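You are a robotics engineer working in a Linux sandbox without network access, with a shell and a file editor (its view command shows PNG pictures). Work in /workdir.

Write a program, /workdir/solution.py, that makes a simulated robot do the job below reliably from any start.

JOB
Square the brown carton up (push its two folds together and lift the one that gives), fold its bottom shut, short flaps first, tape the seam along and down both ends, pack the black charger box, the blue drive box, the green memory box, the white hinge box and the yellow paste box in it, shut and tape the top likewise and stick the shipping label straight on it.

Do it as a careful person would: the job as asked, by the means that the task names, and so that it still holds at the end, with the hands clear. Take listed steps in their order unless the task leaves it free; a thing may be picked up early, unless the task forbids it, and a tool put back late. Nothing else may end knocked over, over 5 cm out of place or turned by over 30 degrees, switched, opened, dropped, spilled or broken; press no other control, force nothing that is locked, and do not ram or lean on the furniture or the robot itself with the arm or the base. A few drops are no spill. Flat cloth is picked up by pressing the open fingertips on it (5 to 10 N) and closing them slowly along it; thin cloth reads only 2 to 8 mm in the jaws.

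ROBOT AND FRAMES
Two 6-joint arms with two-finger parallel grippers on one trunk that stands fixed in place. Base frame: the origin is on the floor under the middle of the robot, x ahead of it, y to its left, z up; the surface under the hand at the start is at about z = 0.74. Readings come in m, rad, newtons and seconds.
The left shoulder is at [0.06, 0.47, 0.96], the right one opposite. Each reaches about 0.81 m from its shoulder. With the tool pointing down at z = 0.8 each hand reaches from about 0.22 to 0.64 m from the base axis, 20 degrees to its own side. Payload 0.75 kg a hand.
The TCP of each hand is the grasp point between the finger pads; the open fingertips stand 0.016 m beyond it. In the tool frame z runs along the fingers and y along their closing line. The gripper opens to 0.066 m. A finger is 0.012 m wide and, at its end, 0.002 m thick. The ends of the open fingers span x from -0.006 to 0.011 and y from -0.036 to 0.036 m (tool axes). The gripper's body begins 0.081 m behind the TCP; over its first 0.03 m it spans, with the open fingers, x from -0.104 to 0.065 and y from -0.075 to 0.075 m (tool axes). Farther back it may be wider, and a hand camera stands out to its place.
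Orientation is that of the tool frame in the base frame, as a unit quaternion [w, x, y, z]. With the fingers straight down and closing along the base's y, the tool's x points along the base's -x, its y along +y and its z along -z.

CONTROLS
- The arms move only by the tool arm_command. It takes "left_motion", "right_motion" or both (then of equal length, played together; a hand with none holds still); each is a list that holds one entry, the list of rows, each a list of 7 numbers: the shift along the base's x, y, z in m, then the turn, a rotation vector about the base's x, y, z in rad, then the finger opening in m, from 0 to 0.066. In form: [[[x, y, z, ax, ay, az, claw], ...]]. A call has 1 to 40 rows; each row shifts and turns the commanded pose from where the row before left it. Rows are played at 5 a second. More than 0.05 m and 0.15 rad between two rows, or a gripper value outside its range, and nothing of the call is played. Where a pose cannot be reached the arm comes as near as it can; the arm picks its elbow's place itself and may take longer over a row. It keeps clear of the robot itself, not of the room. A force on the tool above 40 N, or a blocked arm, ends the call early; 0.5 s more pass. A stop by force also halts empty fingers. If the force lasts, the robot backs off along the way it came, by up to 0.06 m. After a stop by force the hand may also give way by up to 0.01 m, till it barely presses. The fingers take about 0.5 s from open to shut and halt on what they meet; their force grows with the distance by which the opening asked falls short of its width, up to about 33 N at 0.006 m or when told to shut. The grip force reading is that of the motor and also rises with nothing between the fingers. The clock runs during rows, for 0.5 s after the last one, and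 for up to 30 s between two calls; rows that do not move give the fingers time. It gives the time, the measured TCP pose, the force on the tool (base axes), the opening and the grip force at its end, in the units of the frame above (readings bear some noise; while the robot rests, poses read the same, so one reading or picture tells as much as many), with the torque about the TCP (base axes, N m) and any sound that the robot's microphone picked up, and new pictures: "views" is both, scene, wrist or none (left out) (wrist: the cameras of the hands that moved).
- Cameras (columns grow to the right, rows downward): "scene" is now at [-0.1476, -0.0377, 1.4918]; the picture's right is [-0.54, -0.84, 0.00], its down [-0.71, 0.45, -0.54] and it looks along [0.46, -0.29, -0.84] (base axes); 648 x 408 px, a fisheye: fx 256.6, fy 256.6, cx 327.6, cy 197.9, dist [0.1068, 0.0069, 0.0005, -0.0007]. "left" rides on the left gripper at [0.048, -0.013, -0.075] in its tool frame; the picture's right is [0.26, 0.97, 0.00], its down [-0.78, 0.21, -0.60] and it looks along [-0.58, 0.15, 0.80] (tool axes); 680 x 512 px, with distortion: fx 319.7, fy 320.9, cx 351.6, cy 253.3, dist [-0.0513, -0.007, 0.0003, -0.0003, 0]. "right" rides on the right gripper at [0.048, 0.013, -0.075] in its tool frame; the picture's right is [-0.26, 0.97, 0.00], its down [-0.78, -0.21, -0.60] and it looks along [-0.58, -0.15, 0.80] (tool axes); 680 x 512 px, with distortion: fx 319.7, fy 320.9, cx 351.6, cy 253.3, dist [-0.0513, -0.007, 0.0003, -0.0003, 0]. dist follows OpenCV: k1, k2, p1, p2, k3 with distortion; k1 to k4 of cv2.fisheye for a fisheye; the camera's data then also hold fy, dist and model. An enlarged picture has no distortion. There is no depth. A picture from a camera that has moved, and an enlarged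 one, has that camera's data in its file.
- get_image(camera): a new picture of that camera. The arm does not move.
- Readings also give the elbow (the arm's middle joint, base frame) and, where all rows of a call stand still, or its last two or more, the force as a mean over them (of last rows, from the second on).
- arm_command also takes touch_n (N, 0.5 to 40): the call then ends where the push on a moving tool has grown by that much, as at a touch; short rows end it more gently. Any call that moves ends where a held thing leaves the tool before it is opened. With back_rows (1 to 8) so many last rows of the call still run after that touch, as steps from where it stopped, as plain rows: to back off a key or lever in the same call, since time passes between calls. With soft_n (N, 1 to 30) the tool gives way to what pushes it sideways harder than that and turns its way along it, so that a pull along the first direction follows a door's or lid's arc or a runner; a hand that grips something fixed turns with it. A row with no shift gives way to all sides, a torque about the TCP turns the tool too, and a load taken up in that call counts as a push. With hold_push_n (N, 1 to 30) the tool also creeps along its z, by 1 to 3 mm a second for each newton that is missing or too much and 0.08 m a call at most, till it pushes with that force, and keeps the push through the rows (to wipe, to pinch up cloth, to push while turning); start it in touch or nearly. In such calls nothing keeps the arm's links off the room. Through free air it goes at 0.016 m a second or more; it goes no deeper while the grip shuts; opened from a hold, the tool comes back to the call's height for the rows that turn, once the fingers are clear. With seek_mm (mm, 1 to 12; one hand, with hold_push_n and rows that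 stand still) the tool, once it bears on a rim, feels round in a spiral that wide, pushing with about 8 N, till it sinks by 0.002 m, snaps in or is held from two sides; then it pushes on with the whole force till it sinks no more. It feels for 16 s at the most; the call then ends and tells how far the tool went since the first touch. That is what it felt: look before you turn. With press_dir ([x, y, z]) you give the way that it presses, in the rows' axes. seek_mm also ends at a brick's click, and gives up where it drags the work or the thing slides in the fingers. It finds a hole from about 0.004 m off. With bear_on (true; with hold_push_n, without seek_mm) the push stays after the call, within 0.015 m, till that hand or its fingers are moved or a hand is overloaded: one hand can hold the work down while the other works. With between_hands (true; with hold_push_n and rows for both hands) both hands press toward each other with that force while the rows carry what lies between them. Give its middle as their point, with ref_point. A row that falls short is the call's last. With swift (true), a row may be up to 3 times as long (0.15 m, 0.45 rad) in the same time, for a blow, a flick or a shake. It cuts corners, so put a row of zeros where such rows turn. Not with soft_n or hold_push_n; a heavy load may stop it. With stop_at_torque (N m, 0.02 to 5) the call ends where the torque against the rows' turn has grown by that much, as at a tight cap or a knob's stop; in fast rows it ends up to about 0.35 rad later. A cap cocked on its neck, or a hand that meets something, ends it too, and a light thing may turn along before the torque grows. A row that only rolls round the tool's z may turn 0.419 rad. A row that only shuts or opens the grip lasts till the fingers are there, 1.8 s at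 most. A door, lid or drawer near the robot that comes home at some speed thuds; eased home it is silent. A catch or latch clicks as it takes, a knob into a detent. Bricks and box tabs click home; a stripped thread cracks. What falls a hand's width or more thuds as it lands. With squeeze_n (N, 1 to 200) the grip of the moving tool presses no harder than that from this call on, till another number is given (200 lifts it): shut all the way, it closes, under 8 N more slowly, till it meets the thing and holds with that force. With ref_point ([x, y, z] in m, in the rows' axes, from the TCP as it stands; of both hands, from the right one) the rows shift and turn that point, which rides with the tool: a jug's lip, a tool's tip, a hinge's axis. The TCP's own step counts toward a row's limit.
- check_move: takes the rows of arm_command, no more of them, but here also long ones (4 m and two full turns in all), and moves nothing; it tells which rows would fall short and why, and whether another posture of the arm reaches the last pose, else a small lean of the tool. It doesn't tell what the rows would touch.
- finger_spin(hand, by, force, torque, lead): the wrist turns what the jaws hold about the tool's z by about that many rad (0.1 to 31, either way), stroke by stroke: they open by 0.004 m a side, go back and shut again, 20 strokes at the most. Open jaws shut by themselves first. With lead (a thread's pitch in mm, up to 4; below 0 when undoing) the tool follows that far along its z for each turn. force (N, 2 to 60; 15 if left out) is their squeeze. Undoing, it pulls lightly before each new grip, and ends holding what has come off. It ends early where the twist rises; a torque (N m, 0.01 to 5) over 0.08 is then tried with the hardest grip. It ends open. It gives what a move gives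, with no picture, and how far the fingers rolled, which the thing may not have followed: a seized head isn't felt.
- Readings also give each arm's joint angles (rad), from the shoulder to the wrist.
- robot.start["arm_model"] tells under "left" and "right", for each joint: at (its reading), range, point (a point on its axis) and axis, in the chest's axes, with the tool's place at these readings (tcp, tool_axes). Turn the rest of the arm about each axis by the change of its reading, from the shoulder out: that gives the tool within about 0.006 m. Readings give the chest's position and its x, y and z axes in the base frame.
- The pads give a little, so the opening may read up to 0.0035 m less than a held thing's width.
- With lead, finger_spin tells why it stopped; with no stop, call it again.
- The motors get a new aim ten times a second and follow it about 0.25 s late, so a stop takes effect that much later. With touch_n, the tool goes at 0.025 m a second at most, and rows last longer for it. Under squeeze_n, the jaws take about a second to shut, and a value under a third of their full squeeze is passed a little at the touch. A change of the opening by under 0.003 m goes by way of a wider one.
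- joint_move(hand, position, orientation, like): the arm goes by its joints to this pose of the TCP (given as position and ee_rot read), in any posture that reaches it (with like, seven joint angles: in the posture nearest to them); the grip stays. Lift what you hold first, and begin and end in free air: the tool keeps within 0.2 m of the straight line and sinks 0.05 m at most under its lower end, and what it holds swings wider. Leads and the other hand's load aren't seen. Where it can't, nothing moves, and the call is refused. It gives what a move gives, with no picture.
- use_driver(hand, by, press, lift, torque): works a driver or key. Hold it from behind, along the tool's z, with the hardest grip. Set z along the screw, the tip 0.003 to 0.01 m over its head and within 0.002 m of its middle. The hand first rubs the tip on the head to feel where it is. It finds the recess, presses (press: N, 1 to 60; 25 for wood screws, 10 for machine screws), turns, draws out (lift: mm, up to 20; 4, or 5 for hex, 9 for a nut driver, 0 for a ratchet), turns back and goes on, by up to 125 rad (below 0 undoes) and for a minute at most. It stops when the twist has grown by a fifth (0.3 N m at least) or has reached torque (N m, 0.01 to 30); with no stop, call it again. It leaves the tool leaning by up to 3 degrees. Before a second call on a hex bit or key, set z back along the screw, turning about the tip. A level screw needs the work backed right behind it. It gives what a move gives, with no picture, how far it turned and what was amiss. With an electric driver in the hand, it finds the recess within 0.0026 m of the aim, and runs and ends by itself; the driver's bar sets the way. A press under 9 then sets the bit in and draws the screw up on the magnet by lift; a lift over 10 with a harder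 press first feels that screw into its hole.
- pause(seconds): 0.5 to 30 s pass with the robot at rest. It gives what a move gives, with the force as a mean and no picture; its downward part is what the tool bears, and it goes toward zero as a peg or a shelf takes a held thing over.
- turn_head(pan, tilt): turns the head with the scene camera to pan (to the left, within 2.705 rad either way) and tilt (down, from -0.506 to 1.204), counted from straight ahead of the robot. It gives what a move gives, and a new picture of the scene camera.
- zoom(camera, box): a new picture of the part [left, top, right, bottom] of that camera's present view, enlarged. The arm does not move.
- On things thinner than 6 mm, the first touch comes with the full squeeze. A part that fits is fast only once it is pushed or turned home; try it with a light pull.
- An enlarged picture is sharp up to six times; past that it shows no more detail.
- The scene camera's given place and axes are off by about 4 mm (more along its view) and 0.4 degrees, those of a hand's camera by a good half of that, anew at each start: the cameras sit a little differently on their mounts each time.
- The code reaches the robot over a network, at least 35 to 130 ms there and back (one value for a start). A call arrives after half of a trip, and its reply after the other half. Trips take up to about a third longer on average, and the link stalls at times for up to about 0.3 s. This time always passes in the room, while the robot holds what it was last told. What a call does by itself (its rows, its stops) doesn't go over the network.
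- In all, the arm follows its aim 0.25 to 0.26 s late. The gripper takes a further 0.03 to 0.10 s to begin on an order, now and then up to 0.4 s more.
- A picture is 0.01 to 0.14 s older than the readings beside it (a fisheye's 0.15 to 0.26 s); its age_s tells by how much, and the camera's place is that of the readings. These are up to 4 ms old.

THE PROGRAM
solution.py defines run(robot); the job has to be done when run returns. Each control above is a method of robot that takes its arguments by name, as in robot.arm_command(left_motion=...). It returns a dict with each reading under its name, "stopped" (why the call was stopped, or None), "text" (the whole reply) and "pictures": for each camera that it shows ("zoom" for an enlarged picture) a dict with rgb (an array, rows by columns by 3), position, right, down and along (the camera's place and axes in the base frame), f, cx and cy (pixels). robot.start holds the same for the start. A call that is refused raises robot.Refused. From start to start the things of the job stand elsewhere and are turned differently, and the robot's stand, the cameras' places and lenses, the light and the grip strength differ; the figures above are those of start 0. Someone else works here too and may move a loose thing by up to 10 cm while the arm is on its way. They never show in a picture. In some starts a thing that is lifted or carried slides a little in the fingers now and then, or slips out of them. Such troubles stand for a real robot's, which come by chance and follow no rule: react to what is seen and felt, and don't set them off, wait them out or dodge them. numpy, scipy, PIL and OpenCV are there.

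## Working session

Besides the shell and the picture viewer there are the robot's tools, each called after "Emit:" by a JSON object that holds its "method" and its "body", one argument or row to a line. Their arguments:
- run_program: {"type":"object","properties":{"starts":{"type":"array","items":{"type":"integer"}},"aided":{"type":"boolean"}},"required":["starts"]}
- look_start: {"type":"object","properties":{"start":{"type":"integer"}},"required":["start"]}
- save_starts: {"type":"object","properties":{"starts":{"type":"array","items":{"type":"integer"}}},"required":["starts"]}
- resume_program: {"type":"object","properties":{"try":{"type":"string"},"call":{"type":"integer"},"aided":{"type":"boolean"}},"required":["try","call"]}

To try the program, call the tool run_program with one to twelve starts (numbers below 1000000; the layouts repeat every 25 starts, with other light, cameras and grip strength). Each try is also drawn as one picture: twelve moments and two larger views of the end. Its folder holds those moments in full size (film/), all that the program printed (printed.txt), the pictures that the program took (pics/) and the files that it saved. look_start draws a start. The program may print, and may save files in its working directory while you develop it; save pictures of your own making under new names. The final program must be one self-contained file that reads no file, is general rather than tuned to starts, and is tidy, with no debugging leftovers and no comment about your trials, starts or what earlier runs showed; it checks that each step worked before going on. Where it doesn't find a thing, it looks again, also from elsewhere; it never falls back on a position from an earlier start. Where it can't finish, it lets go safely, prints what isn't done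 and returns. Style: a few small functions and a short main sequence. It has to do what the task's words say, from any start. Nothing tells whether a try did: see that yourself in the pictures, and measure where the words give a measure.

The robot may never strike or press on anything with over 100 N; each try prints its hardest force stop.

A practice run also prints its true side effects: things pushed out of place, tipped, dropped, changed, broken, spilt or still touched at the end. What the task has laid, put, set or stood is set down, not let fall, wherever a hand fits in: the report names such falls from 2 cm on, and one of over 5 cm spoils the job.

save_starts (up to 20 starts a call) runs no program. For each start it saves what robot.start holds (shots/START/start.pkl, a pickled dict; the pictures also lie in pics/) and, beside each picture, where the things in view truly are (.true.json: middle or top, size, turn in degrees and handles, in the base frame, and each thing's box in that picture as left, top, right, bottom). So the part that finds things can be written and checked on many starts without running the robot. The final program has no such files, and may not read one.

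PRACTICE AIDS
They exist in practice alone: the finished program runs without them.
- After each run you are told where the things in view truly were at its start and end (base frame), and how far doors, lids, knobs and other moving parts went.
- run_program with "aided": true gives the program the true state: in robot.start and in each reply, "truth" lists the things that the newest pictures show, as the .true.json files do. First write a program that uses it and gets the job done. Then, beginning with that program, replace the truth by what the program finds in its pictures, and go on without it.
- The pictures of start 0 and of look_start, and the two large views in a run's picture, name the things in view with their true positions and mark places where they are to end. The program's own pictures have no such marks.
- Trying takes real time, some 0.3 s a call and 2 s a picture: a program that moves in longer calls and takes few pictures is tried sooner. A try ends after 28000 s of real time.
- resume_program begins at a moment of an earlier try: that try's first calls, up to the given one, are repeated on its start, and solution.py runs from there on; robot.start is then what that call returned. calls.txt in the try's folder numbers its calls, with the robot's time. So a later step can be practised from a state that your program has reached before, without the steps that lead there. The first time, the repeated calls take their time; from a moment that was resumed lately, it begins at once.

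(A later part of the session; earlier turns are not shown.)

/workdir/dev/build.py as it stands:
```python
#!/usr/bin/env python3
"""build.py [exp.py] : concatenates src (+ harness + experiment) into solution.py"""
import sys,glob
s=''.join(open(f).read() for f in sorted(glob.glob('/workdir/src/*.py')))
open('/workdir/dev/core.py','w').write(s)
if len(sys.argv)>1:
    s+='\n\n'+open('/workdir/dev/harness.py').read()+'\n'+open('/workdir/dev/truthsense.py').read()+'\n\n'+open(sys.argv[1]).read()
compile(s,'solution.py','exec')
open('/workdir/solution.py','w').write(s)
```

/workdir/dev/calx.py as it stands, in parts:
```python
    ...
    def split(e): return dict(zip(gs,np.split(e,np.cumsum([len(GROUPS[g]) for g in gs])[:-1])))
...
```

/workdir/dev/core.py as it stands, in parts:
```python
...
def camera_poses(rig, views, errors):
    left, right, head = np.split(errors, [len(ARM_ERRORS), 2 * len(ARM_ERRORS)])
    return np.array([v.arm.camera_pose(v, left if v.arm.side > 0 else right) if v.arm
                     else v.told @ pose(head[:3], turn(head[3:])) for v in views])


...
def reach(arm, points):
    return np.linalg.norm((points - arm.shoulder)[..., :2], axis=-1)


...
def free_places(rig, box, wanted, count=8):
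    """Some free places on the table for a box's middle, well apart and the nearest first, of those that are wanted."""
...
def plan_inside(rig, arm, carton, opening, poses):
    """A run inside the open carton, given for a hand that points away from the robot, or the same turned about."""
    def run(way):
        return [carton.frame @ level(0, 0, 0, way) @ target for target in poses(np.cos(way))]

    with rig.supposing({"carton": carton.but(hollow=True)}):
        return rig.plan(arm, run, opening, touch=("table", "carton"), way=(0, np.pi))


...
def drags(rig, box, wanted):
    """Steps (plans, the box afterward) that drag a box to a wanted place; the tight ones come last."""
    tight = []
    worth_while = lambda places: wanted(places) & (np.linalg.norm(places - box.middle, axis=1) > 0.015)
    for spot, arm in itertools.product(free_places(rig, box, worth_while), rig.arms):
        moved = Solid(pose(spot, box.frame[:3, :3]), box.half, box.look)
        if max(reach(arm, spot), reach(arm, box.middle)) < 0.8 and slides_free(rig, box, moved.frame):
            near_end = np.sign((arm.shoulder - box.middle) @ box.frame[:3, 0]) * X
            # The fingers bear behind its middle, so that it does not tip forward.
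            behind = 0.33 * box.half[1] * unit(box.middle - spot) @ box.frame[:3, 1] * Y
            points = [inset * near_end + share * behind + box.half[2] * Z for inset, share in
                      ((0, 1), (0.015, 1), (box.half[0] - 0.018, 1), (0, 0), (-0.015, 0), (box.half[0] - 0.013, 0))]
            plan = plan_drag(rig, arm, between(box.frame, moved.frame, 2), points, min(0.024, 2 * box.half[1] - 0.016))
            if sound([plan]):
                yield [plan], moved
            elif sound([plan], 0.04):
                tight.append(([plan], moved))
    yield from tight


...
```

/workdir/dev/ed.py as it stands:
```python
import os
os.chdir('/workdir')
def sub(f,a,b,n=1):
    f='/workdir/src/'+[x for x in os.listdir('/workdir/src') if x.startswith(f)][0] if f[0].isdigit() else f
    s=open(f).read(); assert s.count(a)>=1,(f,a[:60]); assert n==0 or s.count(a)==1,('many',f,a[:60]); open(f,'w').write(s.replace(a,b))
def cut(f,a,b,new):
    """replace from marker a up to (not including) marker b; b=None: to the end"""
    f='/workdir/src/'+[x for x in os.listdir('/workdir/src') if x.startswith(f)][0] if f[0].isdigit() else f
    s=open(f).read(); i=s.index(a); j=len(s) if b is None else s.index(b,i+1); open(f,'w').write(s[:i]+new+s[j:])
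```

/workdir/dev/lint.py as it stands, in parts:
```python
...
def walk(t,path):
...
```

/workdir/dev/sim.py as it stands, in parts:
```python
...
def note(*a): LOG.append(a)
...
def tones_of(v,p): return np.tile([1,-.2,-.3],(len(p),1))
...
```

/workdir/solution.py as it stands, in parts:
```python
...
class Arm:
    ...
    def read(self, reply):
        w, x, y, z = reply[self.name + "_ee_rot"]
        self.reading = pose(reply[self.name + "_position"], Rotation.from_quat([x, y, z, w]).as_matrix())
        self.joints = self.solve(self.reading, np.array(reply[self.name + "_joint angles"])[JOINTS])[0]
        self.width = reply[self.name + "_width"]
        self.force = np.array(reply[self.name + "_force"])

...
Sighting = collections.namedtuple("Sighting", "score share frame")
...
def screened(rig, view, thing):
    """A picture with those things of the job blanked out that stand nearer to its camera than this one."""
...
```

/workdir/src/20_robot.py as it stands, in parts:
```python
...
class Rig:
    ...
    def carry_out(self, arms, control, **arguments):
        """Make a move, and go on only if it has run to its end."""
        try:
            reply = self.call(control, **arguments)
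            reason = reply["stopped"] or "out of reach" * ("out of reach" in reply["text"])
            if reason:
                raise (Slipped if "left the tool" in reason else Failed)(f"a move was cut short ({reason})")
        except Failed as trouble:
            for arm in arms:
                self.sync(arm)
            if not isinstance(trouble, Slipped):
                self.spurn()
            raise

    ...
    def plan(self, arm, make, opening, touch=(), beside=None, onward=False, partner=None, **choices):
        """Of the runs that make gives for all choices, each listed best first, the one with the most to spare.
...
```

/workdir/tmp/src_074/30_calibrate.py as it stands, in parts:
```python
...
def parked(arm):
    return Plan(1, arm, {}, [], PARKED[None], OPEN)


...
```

```bash
cd /workdir; python3 - <<'E'
import sys; sys.path.insert(0,'dev')
from ed import *
sub('65','touch=("table", "carton"), way=(0, np.pi))','touch=("table", "carton"), partner=parked(arm), way=(0, np.pi))')
sub('65','''the tight ones come last."""
    tight = []
''','''last come tight ones, and an arm that has failed."""
    tight, arms = [], sorted(rig.arms, key=lambda arm: reach(arm, box.middle))
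    failures = lambda option: sum(plan.arm is option[1] for plan in rig.spurned)
''')
sub('65','for spot, arm in itertools.product(free_places(rig, box, worth_while), rig.arms):','for spot, arm in sorted(itertools.product(free_places(rig, box, worth_while), arms), key=failures):')
E
cat src/10_geometry.py src/30_calibrate.py; sed -n 1,36p dev/sim.py; cat tmp/t9.py; cat dev/batch.py
```

```text
import collections
import contextlib
import dataclasses
import functools
import itertools

import cv2
import numpy as np
from scipy import ndimage, optimize, sparse, spatial
from scipy.spatial.transform import Rotation

cv2.setNumThreads(1)

DEG = np.pi / 180
X, Y, Z = np.eye(3)
TABLE = 0.74
OPEN = 0.066
TIP = 0.016
HANDS = ("left", "right")


class Failed(Exception):
    """A step could not be done."""


class Slipped(Failed):
    """A held thing has left the fingers."""


class Refused(Failed):
    """The robot has refused a call."""


# ---------------------------------------------------------------- geometry

def unit(v):
    v = np.asarray(v, float)
    return v / np.linalg.norm(v, axis=-1, keepdims=True)


def turn(vector):
    """Rotation matrices of rotation vectors."""
    vector = np.array(vector, float)
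    return Rotation.from_rotvec(vector.reshape(-1, 3)).as_matrix().reshape(vector.shape + (3,))


def turn_vector(matrix):
    return Rotation.from_matrix(np.array(matrix).reshape(-1, 3, 3)).as_rotvec().reshape(matrix.shape[:-1])


def pose(position=(0, 0, 0), rotation=np.eye(3)):
    result = np.zeros(np.broadcast_shapes(np.shape(position)[:-1], rotation.shape[:-2]) + (4, 4))
    result[..., :3, :3], result[..., :3, 3], result[..., 3, 3] = rotation, position, 1
    return result


def level(x, y, z, angle):
    """An upright frame, turned by an angle."""
    return pose([x, y, z], turn(angle * Z))


def inverse(frame):
    return pose(-frame[:3, :3].T @ frame[:3, 3], frame[:3, :3].T)


def place(frame, points):
    """Points given in a frame, or in each of many, in that frame's parent."""
    moved = np.asarray(points, float) @ frame[..., :3, :3].swapaxes(-1, -2)
    return moved + (frame[..., None, :3, 3] if np.ndim(points) > 1 else frame[..., :3, 3])


def shifted(frame, shift):
    return pose(frame[:3, 3] + shift, frame[:3, :3])


def turned(frame, vector, about):
    rotation = turn(vector)
    return pose(about + rotation @ (frame[:3, 3] - about), rotation @ frame[:3, :3])


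def gap(a, b):
    """Shift and turn that lead from pose a to pose b."""
    return np.concatenate([b[..., :3, 3] - a[..., :3, 3], turn_vector(b[..., :3, :3] @ a[..., :3, :3].swapaxes(-1, -2))], -1)


def nudged(frame, step):
    return pose(frame[..., :3, 3] + step[..., :3], turn(step[..., 3:]) @ frame[..., :3, :3])


def aim(along, closing):
    """Tool axes with the fingers along one direction, closing as nearly as can be along another."""
    z = unit(along)
    x = unit(np.cross(closing, z))
    return np.c_[x, np.cross(z, x), z]


def fingertips(point, axes, aside=0.0):
    """The tool pose with the fingers' end at a point, or that place on its end which lies so far along the closing line."""
    return pose(point - axes @ [0, aside, TIP], axes)


def heading(angle):
    return np.array([np.cos(angle), np.sin(angle), 0.0])


def bearing(v):
    return np.arctan2(v[..., 1], v[..., 0])


def wrap(angle, period=2 * np.pi):
    return (angle + period / 2) % period - period / 2


def lattice(low, high, counts):
    """Points that fill a box evenly."""
    return np.array(list(itertools.product(*map(np.linspace, low, high, counts))))


def block(centre, half):
    """Corners of a box."""
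    return lattice(np.subtract(centre, half), np.add(centre, half), (2, 2, 2))


def ring(middle, radius, count=12, begin=0.0):
    """Points round a level circle."""
    angles = begin + np.arange(count) * 2 * np.pi / count
    return middle + radius * np.c_[np.cos(angles), np.sin(angles), 0 * angles]


class Solid:
    """A box with its frame at its middle, and what it looks like."""

    def __init__(self, frame, half, look=None):
        self.frame, self.half, self.look = frame, np.array(half, float), look

    @property
    def middle(self):
        return self.frame[:3, 3]

    @property
    def corners(self):
        return place(self.frame, block(0, self.half))

    def distance(self, points):
        beyond = np.abs(place(inverse(self.frame), points)) - self.half
        return np.linalg.norm(np.maximum(beyond, 0), axis=-1) + np.minimum(beyond.max(-1), 0)

    def hides(self, eye, points):
        """Whether it stands between an eye and points."""
        begin, ends = place(inverse(self.frame), eye), place(inverse(self.frame), points)
        shares = np.array([(side * (self.half - 0.0008) - begin) / (ends - begin + 1e-9) for side in (-1, 1)])
        return np.maximum(shares.min(0).max(-1), 0) < np.minimum(shares.max(0).min(-1), 1)

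    def edges(self, step):
        """Pairs of points a millimetre apart along its edges."""
        ends = [(a, b) for a, b in itertools.combinations(block(0, self.half), 2) if (a != b).sum() == 1]
        points = [[a + (b - a) * (k + 0.5) / count + shift * unit(b - a) for shift in (0, 0.001)] for a, b in ends
                  for count in [round(np.linalg.norm(b - a) / step)] for k in range(count)]
        return place(self.frame, points)


class Disc(Solid):
    """A flat round face."""

    def __init__(self, middle, radius):
        super().__init__(pose(middle), [0.8 * radius, 0.8 * radius, 0.001])
        self.radius = radius

    def edges(self, step):
        return np.stack([ring(self.middle, self.radius, 32, shift / self.radius) for shift in (0, 0.001)], 1)


class View:
    """A picture with its lens and its camera's pose."""

    def __init__(self, picture):
        self.rgb = np.ascontiguousarray(picture["rgb"])
        self.model = picture.get("model")
        self.dist = np.array(picture["dist"], float) if self.model else np.zeros(5)
        self.focal = np.array([picture["f"], picture.get("fy", picture["f"])], float)
        self.centre = np.array([picture["cx"], picture["cy"]], float)
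        axes = Rotation.from_matrix(np.c_[picture["right"], picture["down"], picture["along"]])
        self.told = pose(picture["position"], axes.as_matrix())
        self.pose, self.balance, self.blind = self.told, 0, []

    @property
    def eye(self):
        return self.pose[:3, 3]

    def pixels(self, points):
        local = place(inverse(self.pose), points)
        flat = local[..., :2] / np.maximum(local[..., 2:], 1e-3)
        r2, k = (flat ** 2).sum(-1, keepdims=True) + 1e-12, self.dist
        if self.model == "fisheye":
            a = np.arctan(np.sqrt(r2))
            flat = flat * a * (1 + k[0] * a ** 2 + k[1] * a ** 4 + k[2] * a ** 6 + k[3] * a ** 8) / np.sqrt(r2)
        else:
            r2 = np.minimum(r2, 3.0)
            flat = flat * (1 + k[0] * r2 + k[1] * r2 ** 2)
        return flat * self.focal + self.centre

    def slopes(self, pixels):
        """Undistorted picture coordinates at unit depth."""
        flat = ((np.asarray(pixels, float) - self.centre) / self.focal).reshape(-1, 1, 2)
        undo = cv2.fisheye.undistortPoints if self.model == "fisheye" else cv2.undistortPoints
        return undo(flat, np.eye(3), self.dist).reshape(np.shape(pixels))

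    def rays(self, pixels):
        flat = self.slopes(pixels)
        return unit(np.concatenate([flat, np.ones_like(flat[..., :1])], -1) @ self.pose[:3, :3].T)

    def shows(self, points, margin=2):
        pixels = self.pixels(points)
        inside = (pixels > margin) & (pixels < np.array(self.rgb.shape[1::-1]) - 1 - margin)
        return inside.all(-1) & (place(inverse(self.pose), points)[..., 2] > 0.02)

    def sample(self, points, image=None):
        """The picture's values at a two-dimensional array of points."""
        pixels = self.pixels(points).astype(np.float32)
        return cv2.remap(self.rgb if image is None else image, pixels, None, cv2.INTER_LINEAR)

    def tones(self):
        """Lightness, red over green and green over blue, as logarithms, against the table's; unknown where blind."""
        logs = np.log(cv2.GaussianBlur(self.rgb.astype(np.float32), (0, 0), 1) + 4)
        tones = logs @ np.float32([[1 / 3, 1, 0], [1 / 3, -1, 1], [1 / 3, 0, -1]]) - np.float32(self.balance)
        for points in self.blind:
            self.hide(points, tones)
        return tones

    def hide(self, points, tones=None):
        """Make the part of the picture that these points span unknown."""
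        outline = cv2.convexHull(self.pixels(points).astype(np.int32))
        cv2.fillConvexPoly(self.tones if tones is None else tones, outline, (np.nan,) * 3)

    def tones_at(self, pixels):
        return cv2.remap(self.tones, pixels.astype(np.float32), None, cv2.INTER_LINEAR, borderValue=(np.nan,) * 3)


# ---------------------------------------------------------------- calibration

PARKED = np.array([-0.1, -0.35, 1.75, 0.0, 1.55, -0.1])
LOOKOUTS = np.array([[0.94, -0.2, 1.97, -0.29, 0.85, 0.66], [0.89, -0.19, 2.4, -1.22, 0.74, 0.26],
                     [1.12, 0.06, 1.59, -0.66, 1.46, -0.99], [0.84, 0.7, 0.89, -0.47, 1.7, 0.22],
                     [0.9, 0.3, 1.4, 0.1, 1.0, 1.4], [0.53, -0.06, 2.3, 1.15, 0.55, -0.34],
                     [-0.25, -0.06, 2.25, 0.99, 1.17, -1.14], [-0.45, -0.54, 2.31, 0.84, 1.6, -0.82]])


def joint_path(arm, joints, steps=8):
    """Poses that lead the arm straight through its joint space to these angles."""
    return [arm.true_pose(q) for q in np.linspace(arm.plan, joints, steps + 1)[1:]]


def parked(arm):
    return Plan(1, arm, {}, [], PARKED[None], OPEN)


def park(rig, *arms):
    for arm in arms:
        if np.abs(arm.plan - PARKED).max() > 0.01:
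            rig.travel(arm, PARKED, OPEN)


def find_tracks(views):
    """Marks seen in several pictures: rows of (mark, picture), their slopes, and the marks' rough places."""
    sift, found = cv2.SIFT_create(nfeatures=900, contrastThreshold=0.02), []
    for view in views:
        grey = cv2.cvtColor(view.rgb, cv2.COLOR_RGB2GRAY)
        keys, codes = sift.detectAndCompute(grey, None)
        pixels = np.array([key.pt for key in keys]) - 0.25
        found.append((view.slopes(pixels), view.rays(pixels), np.sqrt(codes / codes.sum(1, keepdims=True))))
    first = np.cumsum([0] + [len(f[0]) for f in found])
    links = []
    for i, j in itertools.combinations(range(len(views)), 2):
        if not (views[i].arm or views[j].arm):
            continue
        distance = 2 - 2 * found[i][2] @ found[j][2].T
        nearest = np.partition(distance, 1, axis=1)
        a = np.flatnonzero(nearest[:, 0] < 0.55 * nearest[:, 1])
        b = distance[a].argmin(1)
        normal = unit(np.cross(found[i][1][a], views[j].eye - views[i].eye))
        likely = np.abs((normal * found[j][1][b]).sum(1)) < 0.2
        likely &= np.linalg.norm(found[i][0][a] - found[j][0][b], axis=1) > 0.01
        a, b = a[likely], b[likely]
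        if len(a) >= 12:
            _, good = cv2.findEssentialMat(found[i][0][a], found[j][0][b], np.eye(3), cv2.RANSAC, 0.99, 0.003, 300)
            if good is not None and good.sum() >= 10:
                links += list(np.c_[a + first[i], b + first[j]][good.ravel() > 0])
    graph = sparse.coo_matrix((np.ones(len(links)), np.transpose(links)), shape=(first[-1],) * 2)
    groups = sparse.csgraph.connected_components(graph, directed=False)[1]
    owner = np.repeat(np.arange(len(views)), np.diff(first))
    slopes, rays = (np.vstack([f[k] for f in found]) for k in (0, 1))
    eyes = np.array([view.eye for view in views])
    rows, marks = [], []
    for group in np.flatnonzero(np.bincount(groups) >= 3):
        keys = np.flatnonzero(groups == group)
        across = np.eye(3) - rays[keys, :, None] * rays[keys, None, :]
        mark = np.linalg.lstsq(across.sum(0), np.einsum("nij,nj->i", across, eyes[owner[keys]]), rcond=None)[0]
        if len(set(owner[keys])) == len(keys) and 0.15 < mark[0] < 1 and 0.65 < mark[2] < 1.1:
            rows += [(len(marks), owner[key], key) for key in keys]
            marks.append(mark)
    rows = np.array(rows)
    return rows[:, :2], slopes[rows[:, 2]], np.array(marks)


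def camera_poses(rig, views, errors):
    left, right, head = np.split(errors, [len(ARM_ERRORS), 2 * len(ARM_ERRORS)])
    return np.array([v.arm.camera_pose(v, left if v.arm.side > 0 else right) if v.arm
                     else v.told @ pose(head[:3], turn(head[3:])) for v in views])


def error_prior(rig, spread):
    """The weights of the errors: whatever its joints' offsets, a hand that points down before its shoulder is read nearly right."""
    pulls = []
    for arm in rig.arms:
        joints, _ = arm.solve(pose([0.5, arm.shoulder[1], 0.9], aim(-Z, Y)), PARKED)
        pulls.append(np.transpose([(arm.true_pose(joints, step) - arm.chain(joints)[0])[:3, 3] for step in np.diag(ARM_ERRORS)]))
    pull = sparse.block_diag(pulls + [np.zeros((1, 6))]).toarray() / 0.0015
    return np.eye(len(spread)) + pull.T @ pull


def adjust_bundle(rig, views):
    """The errors of both arms and the head that make all pictures agree, and the share of marks that fit."""
    rows, slopes, marks = find_tracks(views)
    mark, owner = rows.T
    spread = np.r_[ARM_ERRORS, ARM_ERRORS, HEAD_ERRORS]
    focal = np.array([min(view.focal[0], 600) for view in views])[owner, None]
    errors, prior = np.zeros(len(spread)), error_prior(rig, spread)
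    for count, tolerance in enumerate(np.r_[np.geomspace(30, 0.6, 10), [0.6] * 4]):
        cameras = camera_poses(rig, views, errors * spread)
        if count % 5 == 0:
            pull = np.array([[gap(a, b) / 0.01 for a, b in zip(cameras, camera_poses(rig, views, (errors + step) * spread))]
                             for step in 0.01 * np.eye(len(spread))]).transpose(1, 2, 0)
        offset, axes = marks[mark] - cameras[owner, :3, 3], cameras[owner, :3, :3]
        local = np.einsum("nij,ni->nj", axes, offset)
        miss = (local[:, :2] / local[:, 2:] - slopes) * focal
        weight = 1 / np.sqrt(1 + (miss ** 2).sum(1, keepdims=True) / tolerance ** 2)
        lens = np.concatenate([np.tile(np.eye(2), (len(mark), 1, 1)), -(local[:, :2] / local[:, 2:])[:, :, None]], 2)
        by_mark = lens @ axes.transpose(0, 2, 1) * (weight * focal / local[:, 2:])[:, :, None]
        by_error = np.concatenate([-by_mark, np.cross(by_mark, offset[:, None])], 2) @ pull[owner]
        both = np.concatenate([by_mark, by_error, (miss * weight)[:, :, None]], 2)
        sums = np.zeros((len(marks), 3, both.shape[2]))
        np.add.at(sums, mark, by_mark.transpose(0, 2, 1) @ both)
        solved = np.linalg.solve(sums[:, :, :3] + 10 * np.eye(3), sums[:, :, 3:])
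        flat = both[:, :, 3:].reshape(2 * len(mark), -1)
        system = flat.T @ flat - np.einsum("nij,nik->jk", sums[:, :, 3:], solved)
        step = -np.linalg.solve(system[:-1, :-1] + prior, system[:-1, -1] + prior @ errors)
        errors += step
        marks -= solved[:, :, -1] + solved[:, :, :-1] @ step
    fits = np.linalg.norm(miss, axis=1) < 1.5
    note("bundle", len(marks), np.bincount(owner[fits], minlength=len(views)), np.median(np.linalg.norm(miss, axis=1)), errors)
    return errors * spread, fits.mean()


def calibrate(rig):
    """Learn how far the arms and the head truly stand from their readings."""
    rig.move({arm: [shifted(arm.goal, max(0, 1.0 - arm.goal[2, 3]) * Z)] for arm in rig.arms})
    for arm in rig.arms:
        rig.sync(arm)
    views = []
    for left, right in zip(LOOKOUTS[::-1], LOOKOUTS):
        rig.move({rig.left: joint_path(rig.left, left), rig.right: joint_path(rig.right, right)},
                 speed=0.24, spin=0.7, rest=3)
        views += [rig.look(arm) for arm in rig.arms]
    rig.move({arm: joint_path(arm, PARKED) for arm in rig.arms}, speed=0.24, spin=0.7)
    rig.turn_head(-0.1, 0.85)
    views += [rig.survey(block([x, y, 0.8], [0.1, 0.15, 0.06])) for x, y in
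              ((0.7, -0.25), (0.7, 0.05), (0.65, 0.4), (0.45, 0.3), (0.48, 0.05))]
    errors, share = adjust_bundle(rig, views)
    if share < 0.6:
        raise Failed("the cameras' pictures do not agree")
    rig.left.errors, rig.right.errors, rig.head_errors = np.split(errors, [len(ARM_ERRORS), 2 * len(ARM_ERRORS)])
    for arm in rig.arms:
        arm.goal = arm.true_pose(arm.plan)
    white_balance(rig, views)
"""offline kinematic stand-in: from sim import *; rig=layout(i)"""
import sys,glob,json,pickle,builtins,os,types,time
_src=''.join(open(f).read() for f in sorted(glob.glob('/workdir/src/*.py')))+open('/workdir/dev/harness.py').read()+open('/workdir/dev/truthsense.py').read()
exec(compile(_src,'core','exec'),globals())
LOG=[]
STARTS=[i for i in range(25) if i!=19]
def note(*a): LOG.append(a)
def keep(*a,**k): pass
snap=checkpoint=wz=probe=witness=stage=keep
def _fake(self,control,**k):
    self.calls=getattr(self,'calls',0)+1
    for a in self.arms:
        a.joints=a.plan; a.reading=a.command; a.width=a.opening+(0 if not len(a.carried) else .02 if a.opening==0 else .006)
        if a.name+'_motion' in k: self.t=getattr(self,'t',0)+(0.2*len(k[a.name+'_motion'][0])+0.6)/sum('_motion' in x for x in k)
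    self.heard='rip'
    return {'stopped':None,'text':''}
Rig.call=_fake
_row=Arm.row
def _checked(self,aim):
    before=self.plan; r=_row(self,aim); q,sp=self.posture(aim.pose,self.plan)
    m=min(15*sp,(q-self.limits[0]).min(),(self.limits[1]-q).min(),0.9-np.abs(q-before).max())
    if m<0.02: LOG.append(('ROW',self.name,round(m,2),sys._getframe(3).f_code.co_name[:4]+('%s%.2f%s'%(self.name[0],15*sp,q.round(2)) if os.environ.get('V') else '')))
    return r
Arm.row=_checked
def locate(rig,name,hands=()): return np.eye(4)
def find_lean(rig,carton): carton.lean=0
def find_hold(rig,play): pass
def bare_places(c,v): return []
Rig.look=lambda s,a:None
def pack_view(v): pass
def find_folds(rig,carton,numbers): return [90]
def find_carton(rig,expected,former): rig.world['carton']=expected; return expected
def tape_shows(rig,carton): return True
Rig.survey=lambda self,p:None
def tones_of(v,p): return np.tile([1,-.2,-.3],(len(p),1))
def find_label(rig,carton): return Sighting(1,float(hasattr(rig.left,'hold')),label_place(carton))
import sys; sys.path.insert(0,'/workdir/dev')
import sim
from sim import *
sim.WHY=False
def grip(self,arm,opening,**k):
    self.move({arm:[Aim(opening=opening)]}); arm.width=opening+.006 if opening else .02
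Rig.grip=grip
def rooms():
    r=' '.join('%.2f'%a[1] if a[0]=='room' else a[1][:3]+('!' if a[2] is None else '') if a[0]=='aside' else a[1] if a[0]=='route' else 'T(%s)'%a[1] if a[0]=='TROUBLE' else 'ROW'+a[3] for a in LOG if a[0] in('room','aside','TROUBLE','route','ROW')); LOG.clear(); return r
_ts=take_step
def ts(rig,name,plans,moved):
    LOG.append(('route',('d' if len(plans)==1 else 'c' if moved else 's')+plans[0].arm.name[0].upper())); _ts(rig,name,plans,moved)
sim.take_step=ts
for i in map(int,sys.argv[1:]):
    rig=layout(i); t=time.time(); out=[]
    try:
        for k,(what,step) in enumerate(steps()):
            pickle.dump(freeze(rig.world),open(f'/workdir/tmp/dry/w{i}_{k}.pkl','wb'))
            step(rig,rig.world['carton']); r=rooms()
            if r: out+=['%d:%s'%(k,r)]
    except Failed as e: out+=['%d:'%k,rooms(),'FAIL',str(e)]
    print(i,*out,'%.0fs robot %.0fs'%(time.time()-t,rig.t),flush=True)
def main(robot):
    rig=Rig(robot); rig.calls=0; calibrate(rig); scan(rig); rig.step=0; checkpoint(rig); job(rig)
```

```bash
cd /workdir; cat > dev/final.py <<'E'
#!/usr/bin/env python3
"""final.py [out] : src without the development hooks"""
import ast,glob,sys
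s=''.join(open(f).read() for f in sorted(glob.glob('/workdir/src/*.py')))
L=s.split('\n'); drop=set()
for n in ast.walk(ast.parse(s)):
    if isinstance(n,ast.Expr) and isinstance(n.value,ast.Call) and isinstance(n.value.func,ast.Name) and n.value.func.id in('note','keep','snap','probe','witness'):
        drop|=set(range(n.lineno-1,n.end_lineno))
s='\n'.join(l for k,l in enumerate(L) if k not in drop)
compile(s,'solution.py','exec')
open(sys.argv[1] if len(sys.argv)>1 else '/workdir/solution.py','w').write(s); print(len(drop),'lines dropped',s.count('\n'),'left')
E
python3 - <<'E'
import sys; sys.path.insert(0,'dev')
from ed import *
sub('10','import ndimage, optimize, sparse','import ndimage, sparse')
sub('10','import collections\n','"""Make up a carton, pack five boxes in it, tape it shut and label it. The main sequence is at the end."""\nimport collections\n')
sub('dev/sim.py','def tones_of(v,p)','def screened(rig,v,t): return v\nPrintedLook.settle=lambda s,v,f: Sighting(0,0,f)\ndef tones_of(v,p)')
E
python3 dev/final.py tmp/final.py; python3 dev/lint.py tmp/final.py; awk 'length>140' tmp/final.py | wc -l; (python3 tmp/t9.py 0 2 4 6 8 10 12 14 16 18 21 23 > tmp/t9a.txt 2>&1 &  python3 tmp/t9.py 1 3 5 7 9 11 13 15 17 20 22 24 > tmp/t9b.txt 2>&1; wait); cat tmp/t9a.txt tmp/t9b.txt | cut -c1-220
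```

```text
24 lines dropped 2555 left
unused local begin in Solid.hides
unused local ends in Solid.hides
unused local step in Solid.edges
unused local k in Solid.edges
unused local self in Disc.edges
unused local step in Disc.edges
unused local change in displaced
unused local rest in Rig.move
unused local track in Rig.move
unused local part in Rig.move
unused local points in Rig.room
unused local ignore in Rig.room
unused local radius in Rig.clearance
unused local tree in Rig.clearance
unused local make in Rig.plan
unused local spread in Rig.find_way
unused local opening in Rig.take_way
unused local part in Rig.play
unused local self in Rig.panorama
unused local k in find_tracks.genexpr
unused local rig in camera_poses
unused local left in camera_poses
unused local right in camera_poses
unused local head in camera_poses
unused local joints in error_prior
unused local step in Look.__init__
unused local wanted in Look.__init__
unused local width in Look.judge
unused local table in white_balance
unused local arm in white_balance
unused local self in Carton.hinges
unused local share in find_folds
unused local frame in spots_near
unused local extra in plan_drag.run
unused local swing in plan_drag.run
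unused local across in plan_flat_slide
unused local grasp in plan_squaring.left_run
unused local grasp in plan_squaring.right_run
unused local hands in choose_squaring
unused local depth in feel_surface
unused local above in plan_clasp
unused local ease in plan_clasp
unused local side in plan_clasp.clasp
unused local axes in plan_clasp.clasp
unused local spin in plan_clasp.pivot.lambda
unused local share in plan_clasp.pivot.lambda
unused local near_end in drags
unused local behind in drags
unused local rig in step_in_a_squeeze.room_left
unused local twist in plan_gun_grasp.lambda
unused local twist in plan_gun_return.run
unused local aside in plan_gun_return.run
unused local grasp in plan_peel.run
unused local axes in plan_rub.run
unused local trouble in persist
unused ['run']
5
Traceback (most recent call last):
  File "/workdir/tmp/t9.py", line 19, in <module>
    step(rig,rig.world['carton']); r=rooms()
    ~~~~^^^^^^^^^^^^^^^^^^^^^^^^^
  File "core", line 2482, in stick_label
  File "core", line 2455, in hover_label
  File "core", line 930, in settle
  File "core", line 911, in fit
  File "core", line 900, in score
  File "core", line 900, in <genexpr>
  File "core", line 886, in evidence
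AttributeError: 'NoneType' object has no attribute 'eye'
Traceback (most recent call last):
  File "/workdir/tmp/t9.py", line 19, in <module>
    step(rig,rig.world['carton']); r=rooms()
    ~~~~^^^^^^^^^^^^^^^^^^^^^^^^^
  File "core", line 2482, in stick_label
  File "core", line 2455, in hover_label
  File "core", line 930, in settle
  File "core", line 911, in fit
  File "core", line 900, in score
  File "core", line 900, in <genexpr>
  File "core", line 886, in evidence
AttributeError: 'NoneType' object has no attribute 'eye'
```

```bash
cd /workdir; sed -i 's/^PrintedLook.settle=/Look.settle=PrintedLook.settle=/' dev/sim.py; python3 - <<'E'
import sys; sys.path.insert(0,'dev')
from ed import *
sub('30','camera_poses(rig, ','camera_poses(',0)
sub('90','''        except Failed as trouble:
            note("TROUBLE", trouble)
            if not left:
                raise
''','''        except Failed as trouble:
            note("TROUBLE", trouble)
            if not left:
                raise
            print(f"Trying again, as {trouble}.")
''')
E
(python3 tmp/t9.py 0 2 4 6 8 10 12 14 16 18 21 23 > tmp/t9a.txt 2>&1 &  python3 tmp/t9.py 1 3 5 7 9 11 13 15 17 20 22 24 > tmp/t9b.txt 2>&1; wait); cat tmp/t9a.txt tmp/t9b.txt | cut -c1-220
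```

```text
0 0:0.33 1:0.33 5:bla dL 0.38 6:0.35 7:dL sR 9:dR sR 11:sR 12:dR sR 13:dR sR 14:0.50 18s robot 903s
2 0:0.42 1:0.33 5:0.29 6:0.35 7:dL sR 9:dL sR 11:dL sR 12:dR sR 13:sR 14:0.50 14s robot 882s
4 0:0.30 1:0.23 5:0.28 6:0.35 7:sR 9:dR sR 11:sR 12:dR sR 13:dR sR 14:0.50 16s robot 870s
6 0:0.50 1:0.33 5:0.38 6:0.35 7:dL sR 9:dL cL sR 11:dL sR 12:dR sR 13:dR sR 14:0.53 19s robot 926s
8 0:0.11 1:0.31 5:blu dL bla cL blu cL 0.21 6:0.22 7:sR 9:dR dR sR 11:dL sR 12:sR 13:sR 14:0.30 41s robot 957s
10 0:bla dL 0.37 0.37 1:0.34 5:0.41 6:0.35 7:dL sR 9:dR sR 11:dL sR 12:dR sR 13:dR sR 14:0.50 20s robot 939s
12 0:0.63 1:bla dL 0.24 5:0.13 6:0.23 7:dL sR 9:dR sR 11:dL sR 12:dL sR 13:sR 14:0.33 43s robot 894s
14 0:0.35 1:0.18 5:0.25 6:0.28 7:dL sR 9:dL cL sR 11:dL sR 12:dL sR 13:sR 14:0.36 30s robot 926s
16 0:0.40 1:0.33 5:0.41 6:0.35 7:sR 9:dR sR 11:sR 12:sR 13:sR 14:0.50 12s robot 826s
18 0:0.37 1:0.33 5:0.29 6:0.35 7:dL sR 9:dL sR 11:dL sR 12:dR sR 13:sR 14:0.50 14s robot 885s
21 0:0.27 1:0.25 5:0.41 6:0.35 7:dL sR 9:dR sR 11:dL sR 12:sR 13:sR 14:0.50 13s robot 863s
23 0:0.30 1:0.34 5:0.29 6:0.35 7:dL sR 9:dL cL sR 11:dL sR 12:sR 13:sR 14:0.50 29s robot 896s
1 0:blu cR bla dR 0.32 1:0.33 5:0.32 6:0.34 7:sR 9:dR sR 11:sR 12:sR 13:dR sR 14:0.50 15s robot 888s
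3 0:0.41 1:0.34 5:0.41 6:0.35 7:dL sR 9:dR sR 11:sR 12:sR 13:sR 14:0.50 14s robot 854s
5 0:blu cL whi cR yel cR 0.26 0.34 1:0.34 5:0.28 6:0.35 7:dL sR 9:dL sR 11:dL sR 12:sR 13:sR 14:0.50 28s robot 952s
7 0:0.38 1:0.33 5:0.41 6:0.35 7:dL sR 9:dL sR 11:dL sR 12:dR sR 13:dR sR 14:0.50 16s robot 918s
9 0:0.41 1:0.33 5:0.32 6:0.33 7:dL sR 9:dR sR 11:sR 12:dR sR 13:sR 14:0.50 14s robot 864s
11 0:0.24 1:0.33 5:0.29 6:0.30 7:dL sR 9:dL sR 11:dL sR 12:dR sR 13:sR 14:0.41 19s robot 892s
13 0:bla cL 0.61 1:0.51 5:0.29 6:0.35 7:dL sR 9:dR sR 11:dL sR 12:sR 13:sR 14:0.50 20s robot 886s
15 0:0.33 1:0.34 5:0.41 6:0.35 7:dL sR 9:dR sR 11:sR 12:dR sR 13:sR 14:0.50 12s robot 869s
17 0:bla dL 0.35 1:0.33 5:0.29 6:0.35 7:dL sR 9:dL sR 11:dL sR 12:dR sR 13:dR sR 14:0.50 21s robot 932s
20 0:0.35 1:0.34 5:0.41 6:0.35 7:dL sR 9:dL sR 11:dL sR 12:dR sR 13:sR 14:0.50 14s robot 897s
22 0:0.27 1:0.33 5:0.41 6:0.35 7:dL sR 9:dR sR 11:dL sR 12:dL ROWdrag ROWdrag ROWdrag ROWdrag ROWdrag ROWdrag ROWdrag ROWdrag ROWdrag ROWdrag ROWdrag ROWdrag ROWdrag ROWdrag ROWdrag ROWdrag ROWdrag ROWdrag ROWdrag ROWdra
24 0:whi dR yel dR 0.21 0.30 1:0.31 5:0.18 6:0.33 7:dL sR 9:dR sR 11:dL sR 12:sR 13:sR 14:0.50 49s robot 939s
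```

```bash
cd /workdir
rm -rf runs/077_*/pics runs/077_*/film; df -h /workdir | tail -1; cp dev/batch.py dev/e.py; python3 dev/build.py dev/e.py
```

```text
/dev/vda        252G   10G   72G  13% /
```

Emit:
{"method": "run_program", "body": {
  "starts": [125,133,145,137,122,124,105,114,106,123,113,101],
  "aided": true
}}

```text
start 125: the program ran to its end; ended at 1073 s after 527 calls; force stops 0; side effects: none; picture: runs/078_start125/film.png
truly, at the start (base frame, m): brown carton middle [0.421, -0.201, 0.742], turned -77.0 degrees; black charger box middle [0.345, 0.061, 0.758], turned -62.0 degrees; brown carton inside top [0.377, -0.211, 0.833], turned -77.0 degrees; blue drive box middle [0.441, 0.104, 0.751], turned -88.0 degrees; green memory box middle [0.604, -0.156, 0.749], turned -75.0 degrees; white hinge box middle [0.648, -0.276, 0.754], turned -93.0 degrees; yellow paste box middle [0.691, -0.394, 0.751], turned 58.0 degrees; shipping label middle [0.535, 0.064, 0.815], turned -105.0 degrees; brown carton back bottom flap middle [0.366, -0.398, 0.752], turned to 0.0 degrees (shut 90.0, open 0.0); brown carton front bottom flap middle [0.327, -0.222, 0.742], turned to 0.0 degrees (shut 90.0, open 0.0); brown carton left bottom flap middle [0.324, -0.192, 0.749], turned to 0.0 degrees (shut 90.0, open 0.0); brown carton back wall middle [0.46, -0.377, 0.752], turned to 178.0 degrees (shut 90.0, open 0.0); brown carton left wall middle [0.414, -0.172, 0.749], turned to 2.0 degrees (shut 90.0, open 0.0); brown carton back top flap middle [0.554, -0.356, 0.752], turned to 0.0 degrees (shut 90.0, open 0.0); brown carton front top flap middle [0.515, -0.18, 0.742], turned to 0.0 degrees (shut 90.0, open 0.0); brown carton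 left top flap middle [0.504, -0.152, 0.749], turned to 0.0 degrees (shut 90.0, open 0.0)
truly, at the end (base frame, m): brown carton middle [0.487, -0.169, 0.792], turned -60.0 degrees; shipping label middle [0.376, -0.226, 0.845], turned -149.0 degrees; brown carton right top flap middle [0.446, -0.281, 0.839], turned to 90.0 degrees (shut 90.0, open 0.0); grey pack shell middle [0.368, 0.54, 0.746], turned -90.0 degrees; brown carton back top flap middle [0.369, -0.239, 0.843], turned to 90.0 degrees (shut 90.0, open 0.0); brown carton right wall middle [0.469, -0.321, 0.792], turned to 89.3 degrees (shut 90.0, open 0.0); brown carton back wall middle [0.329, -0.262, 0.792], turned to 90.7 degrees (shut 90.0, open 0.0); lithium cell middle [0.396, 0.327, 0.755], turned -90.0 degrees; red tape gun middle [0.511, -0.597, 0.769], turned 15.0 degrees; lithium cell middle [0.434, 0.327, 0.755], turned -90.0 degrees; lithium cell middle [0.472, 0.327, 0.755], turned 90.0 degrees; brown carton front top flap middle [0.448, -0.191, 0.843], turned to 90.2 degrees (shut 90.0, open 0.0); lithium cell middle [0.51, 0.327, 0.755], turned 90.0 degrees; brown carton left top flap middle [0.37, -0.149, 0.839], turned to 90.0 degrees (shut 90.0, open 0.0); lithium cell middle [0.396, 0.243, 0.755], turned 90.0 degrees; cell cradle middle [0.47, 0.285, 0.744], turned -90.0 degrees
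truly, parts that move: brown carton back bottom flap turns from 90 (shut) to 0 (open) degrees: 0 at the start, 0 to 90.3 on the way, 90 at the end; brown carton front bottom flap turns from 90 (shut) to 0 (open) degrees: 0 at the start, 0 to 90.3 on the way, 90 at the end; brown carton left bottom flap turns from 90 (shut) to 0 (open) degrees: 0 at the start, 0 to 151.2 on the way, 89.7 at the end; brown carton back wall turns from 90 (shut) to 0 (open) degrees: 178 at the start, 45 to 178 on the way, 90.7 at the end; brown carton left wall turns from 90 (shut) to 0 (open) degrees: 2 at the start, 2 to 135 on the way, 89.3 at the end; brown carton back top flap turns from 90 (shut) to 0 (open) degrees: 0 at the start, -0.1 to 90.3 on the way, 90 at the end; brown carton front top flap turns from 90 (shut) to 0 (open) degrees: 0 at the start, -1.6 to 90.3 on the way, 90.2 at the end; brown carton left top flap turns from 90 (shut) to 0 (open) degrees: 0 at the start, 0 to 142.5 on the way, 90 at the end
END

start 133: the program ran to its end; ended at 1390 s after 652 calls; force stops 0; side effects: none; picture: runs/078_start133/film.png
truly, at the start (base frame, m): black charger box middle [0.232, 0.025, 0.758], turned -116.0 degrees; brown carton inside top [0.302, -0.267, 0.833], turned -79.0 degrees; blue drive box middle [0.333, 0.052, 0.751], turned 82.0 degrees; green memory box middle [0.582, -0.011, 0.749], turned 49.0 degrees; white hinge box middle [0.555, -0.21, 0.754], turned 70.0 degrees; yellow paste box middle [0.582, -0.419, 0.751], turned -159.0 degrees; shipping label middle [0.432, -0.015, 0.815], turned -84.0 degrees; grey pack shell middle [0.268, 0.49, 0.746], turned -90.0 degrees; brown carton left wall middle [0.34, -0.229, 0.749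], turned to 2.0 degrees (shut 90.0, open 0.0); brown carton back wall middle [0.379, -0.435, 0.752], turned to 178.0 degrees (shut 90.0, open 0.0); brown carton left bottom flap middle [0.249, -0.246, 0.749], turned to 0.0 degrees (shut 90.0, open 0.0); brown carton front bottom flap middle [0.251, -0.277, 0.742], turned to 0.0 degrees (shut 90.0, open 0.0); brown carton back bottom flap middle [0.284, -0.453, 0.752], turned to 0.0 degrees (shut 90.0, open 0.0); brown carton left top flap middle [0.431, -0.212, 0.749], turned to 0.0 degrees (shut 90.0, open 0.0); brown carton front top flap middle [0.44, -0.241, 0.742], turned to 0.0 degrees (shut 90.0, open 0.0); brown carton back top flap middle [0.474, -0.418, 0.752], turned to 0.0 degrees (shut 90.0, open 0.0)
truly, at the end (base frame, m): brown carton middle [0.481, -0.2, 0.792], turned -57.0 degrees; shipping label middle [0.376, -0.265, 0.845], turned -147.0 degrees; brown carton right top flap middle [0.446, -0.315, 0.839], turned to 89.9 degrees (shut 90.0, open 0.0); brown carton back top flap middle [0.367, -0.277, 0.843], turned to 90.0 degrees (shut 90.0, open 0.0); grey pack shell middle [0.268, 0.49, 0.746], turned -90.0 degrees; brown carton right wall middle [0.472, -0.353, 0.792], turned to 89.3 degrees (shut 90.0, open 0.0); red tape gun middle [0.424, -0.615, 0.769], turned -3.0 degrees; brown carton back wall middle [0.329, -0.302, 0.792], turned to 90.7 degrees (shut 90.0, open 0.0); brown carton front top flap middle [0.443, -0.225, 0.843], turned to 90.2 degrees (shut 90.0, open 0.0); brown carton left top flap middle [0.364, -0.187, 0.839], turned to 89.9 degrees (shut 90.0, open 0.0); lithium cell middle [0.334, 0.277, 0.755], turned -90.0 degrees; lithium cell middle [0.372, 0.277, 0.755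], turned 90.0 degrees; lithium cell middle [0.296, 0.277, 0.755], turned -90.0 degrees; lithium cell middle [0.41, 0.277, 0.755], turned 90.0 degrees; lithium cell middle [0.448, 0.277, 0.755], turned -90.0 degrees; leaflet middle [0.674, 0.39, 0.873], turned -90.0 degrees
truly, parts that move: brown carton left wall turns from 90 (shut) to 0 (open) degrees: 2 at the start, 2 to 135 on the way, 89.3 at the end; brown carton back wall turns from 90 (shut) to 0 (open) degrees: 178 at the start, 45 to 178 on the way, 90.7 at the end; brown carton left bottom flap turns from 90 (shut) to 0 (open) degrees: 0 at the start, 0 to 149.1 on the way, 89.7 at the end; brown carton front bottom flap turns from 90 (shut) to 0 (open) degrees: 0 at the start, 0 to 90.3 on the way, 90 at the end; brown carton back bottom flap turns from 90 (shut) to 0 (open) degrees: 0 at the start, 0 to 90.3 on the way, 90 at the end; brown carton left top flap turns from 90 (shut) to 0 (open) degrees: 0 at the start, 0 to 142.5 on the way, 89.9 at the end; brown carton front top flap turns from 90 (shut) to 0 (open) degrees: 0 at the start, -0.6 to 90.3 on the way, 90.2 at the end; brown carton back top flap turns from 90 (shut) to 0 (open) degrees: 0 at the start, -0.6 to 90.3 on the way, 90 at the end
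Trying again, as a move was cut short (out of reach).
END

start 145: the program ran to its end; ended at 1106 s after 537 calls; force stops 0; side effects: none; picture: runs/078_start145/film.png
truly, at the start (base frame, m): brown carton middle [0.409, -0.093, 0.742], turned -102.0 degrees; black charger box middle [0.307, 0.173, 0.758], turned -86.0 degrees; brown carton inside top [0.365, -0.084, 0.833], turned -102.0 degrees; blue drive box middle [0.397, 0.118, 0.751], turned 86.0 degrees; green memory box middle [0.629, 0.062, 0.749], turned -84.0 degrees; white hinge box middle [0.634, -0.083, 0.754], turned 74.0 degrees; yellow paste box middle [0.644, -0.229, 0.751], turned -116.0 degrees; shipping label middle [0.519, 0.216, 0.815], turned -105.0 degrees; brown carton back wall middle [0.373, -0.269, 0.752], turned to 178.0 degrees (shut 90.0, open 0.0); brown carton back top flap middle [0.467, -0.288, 0.752], turned to 0.0 degrees (shut 90.0, open 0.0); brown carton back bottom flap middle [0.278, -0.25, 0.752], turned to 0.0 degrees (shut 90.0, open 0.0); brown carton front top flap middle [0.503, -0.112, 0.742], turned to 0.0 degrees (shut 90.0, open 0.0); brown carton left top flap middle [0.505, -0.082, 0.749], turned to 0.0 degrees (shut 90.0, open 0.0); brown carton left wall middle [0.415, -0.063, 0.749], turned to 2.0 degrees (shut 90.0, open 0.0); red tape gun middle [0.496, -0.473, 0.769], turned 10.0 degrees; brown carton front bottom flap middle [0.314, -0.073, 0.742], turned to 0.0 degrees (shut 90.0, open 0.0)
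truly, at the end (base frame, m): brown carton middle [0.482, -0.174, 0.792], turned -61.0 degrees; shipping label middle [0.369, -0.232, 0.845], turned -151.0 degrees; brown carton right top flap middle [0.439, -0.286, 0.839], turned to 90.0 degrees (shut 90.0, open 0.0); lithium cell middle [0.346, 0.427, 0.755], turned -90.0 degrees; lithium cell middle [0.384, 0.427, 0.755], turned -90.0 degrees; brown carton back top flap middle [0.363, -0.243, 0.843], turned to 90.2 degrees (shut 90.0, open 0.0); lithium cell middle [0.422, 0.427, 0.755], turned 90.0 degrees; brown carton right wall middle [0.462, -0.326, 0.792], turned to 89.3 degrees (shut 90.0, open 0.0); lithium cell middle [0.46, 0.427, 0.755], turned 90.0 degrees; lithium cell middle [0.346, 0.343, 0.755], turned 90.0 degrees; red tape gun middle [0.507, -0.479, 0.769], turned 22.0 degrees; lithium cell middle [0.384, 0.343, 0.755], turned -90.0 degrees; cell cradle middle [0.42, 0.385, 0.744], turned -90.0 degrees; grey pack shell middle [0.318, 0.64, 0.746], turned -90.0 degrees; brown carton back wall middle [0.323, -0.265, 0.792], turned to 90.7 degrees (shut 90.0, open 0.0); lithium cell middle [0.498, 0.427, 0.755], turned -90.0 degrees
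truly, parts that move: brown carton back wall turns from 90 (shut) to 0 (open) degrees: 178 at the start, 45 to 178 on the way, 90.7 at the end; brown carton back top flap turns from 90 (shut) to 0 (open) degrees: 0 at the start, -0.8 to 90.3 on the way, 90.2 at the end; brown carton back bottom flap turns from 90 (shut) to 0 (open) degrees: 0 at the start, 0 to 90.3 on the way, 90 at the end; brown carton front top flap turns from 90 (shut) to 0 (open) degrees: 0 at the start, -2.3 to 90.3 on the way, 90.2 at the end; brown carton left top flap turns from 90 (shut) to 0 (open) degrees: 0 at the start, 0 to 142.5 on the way, 90 at the end; brown carton left wall turns from 90 (shut) to 0 (open) degrees: 2 at the start, 2 to 90.1 on the way, 89.3 at the end; brown carton front bottom flap turns from 90 (shut) to 0 (open) degrees: 0 at the start, 0 to 90.3 on the way, 90 at the end; brown carton left bottom flap turns from 90 (shut) to 0 (open) degrees: 0 at the start, 0 to 149.2 on the way, 89.7 at the end
END

start 137: the program ran to its end; ended at 1203 s after 608 calls; force stops 0; side effects: none; picture: runs/078_start137/film.png
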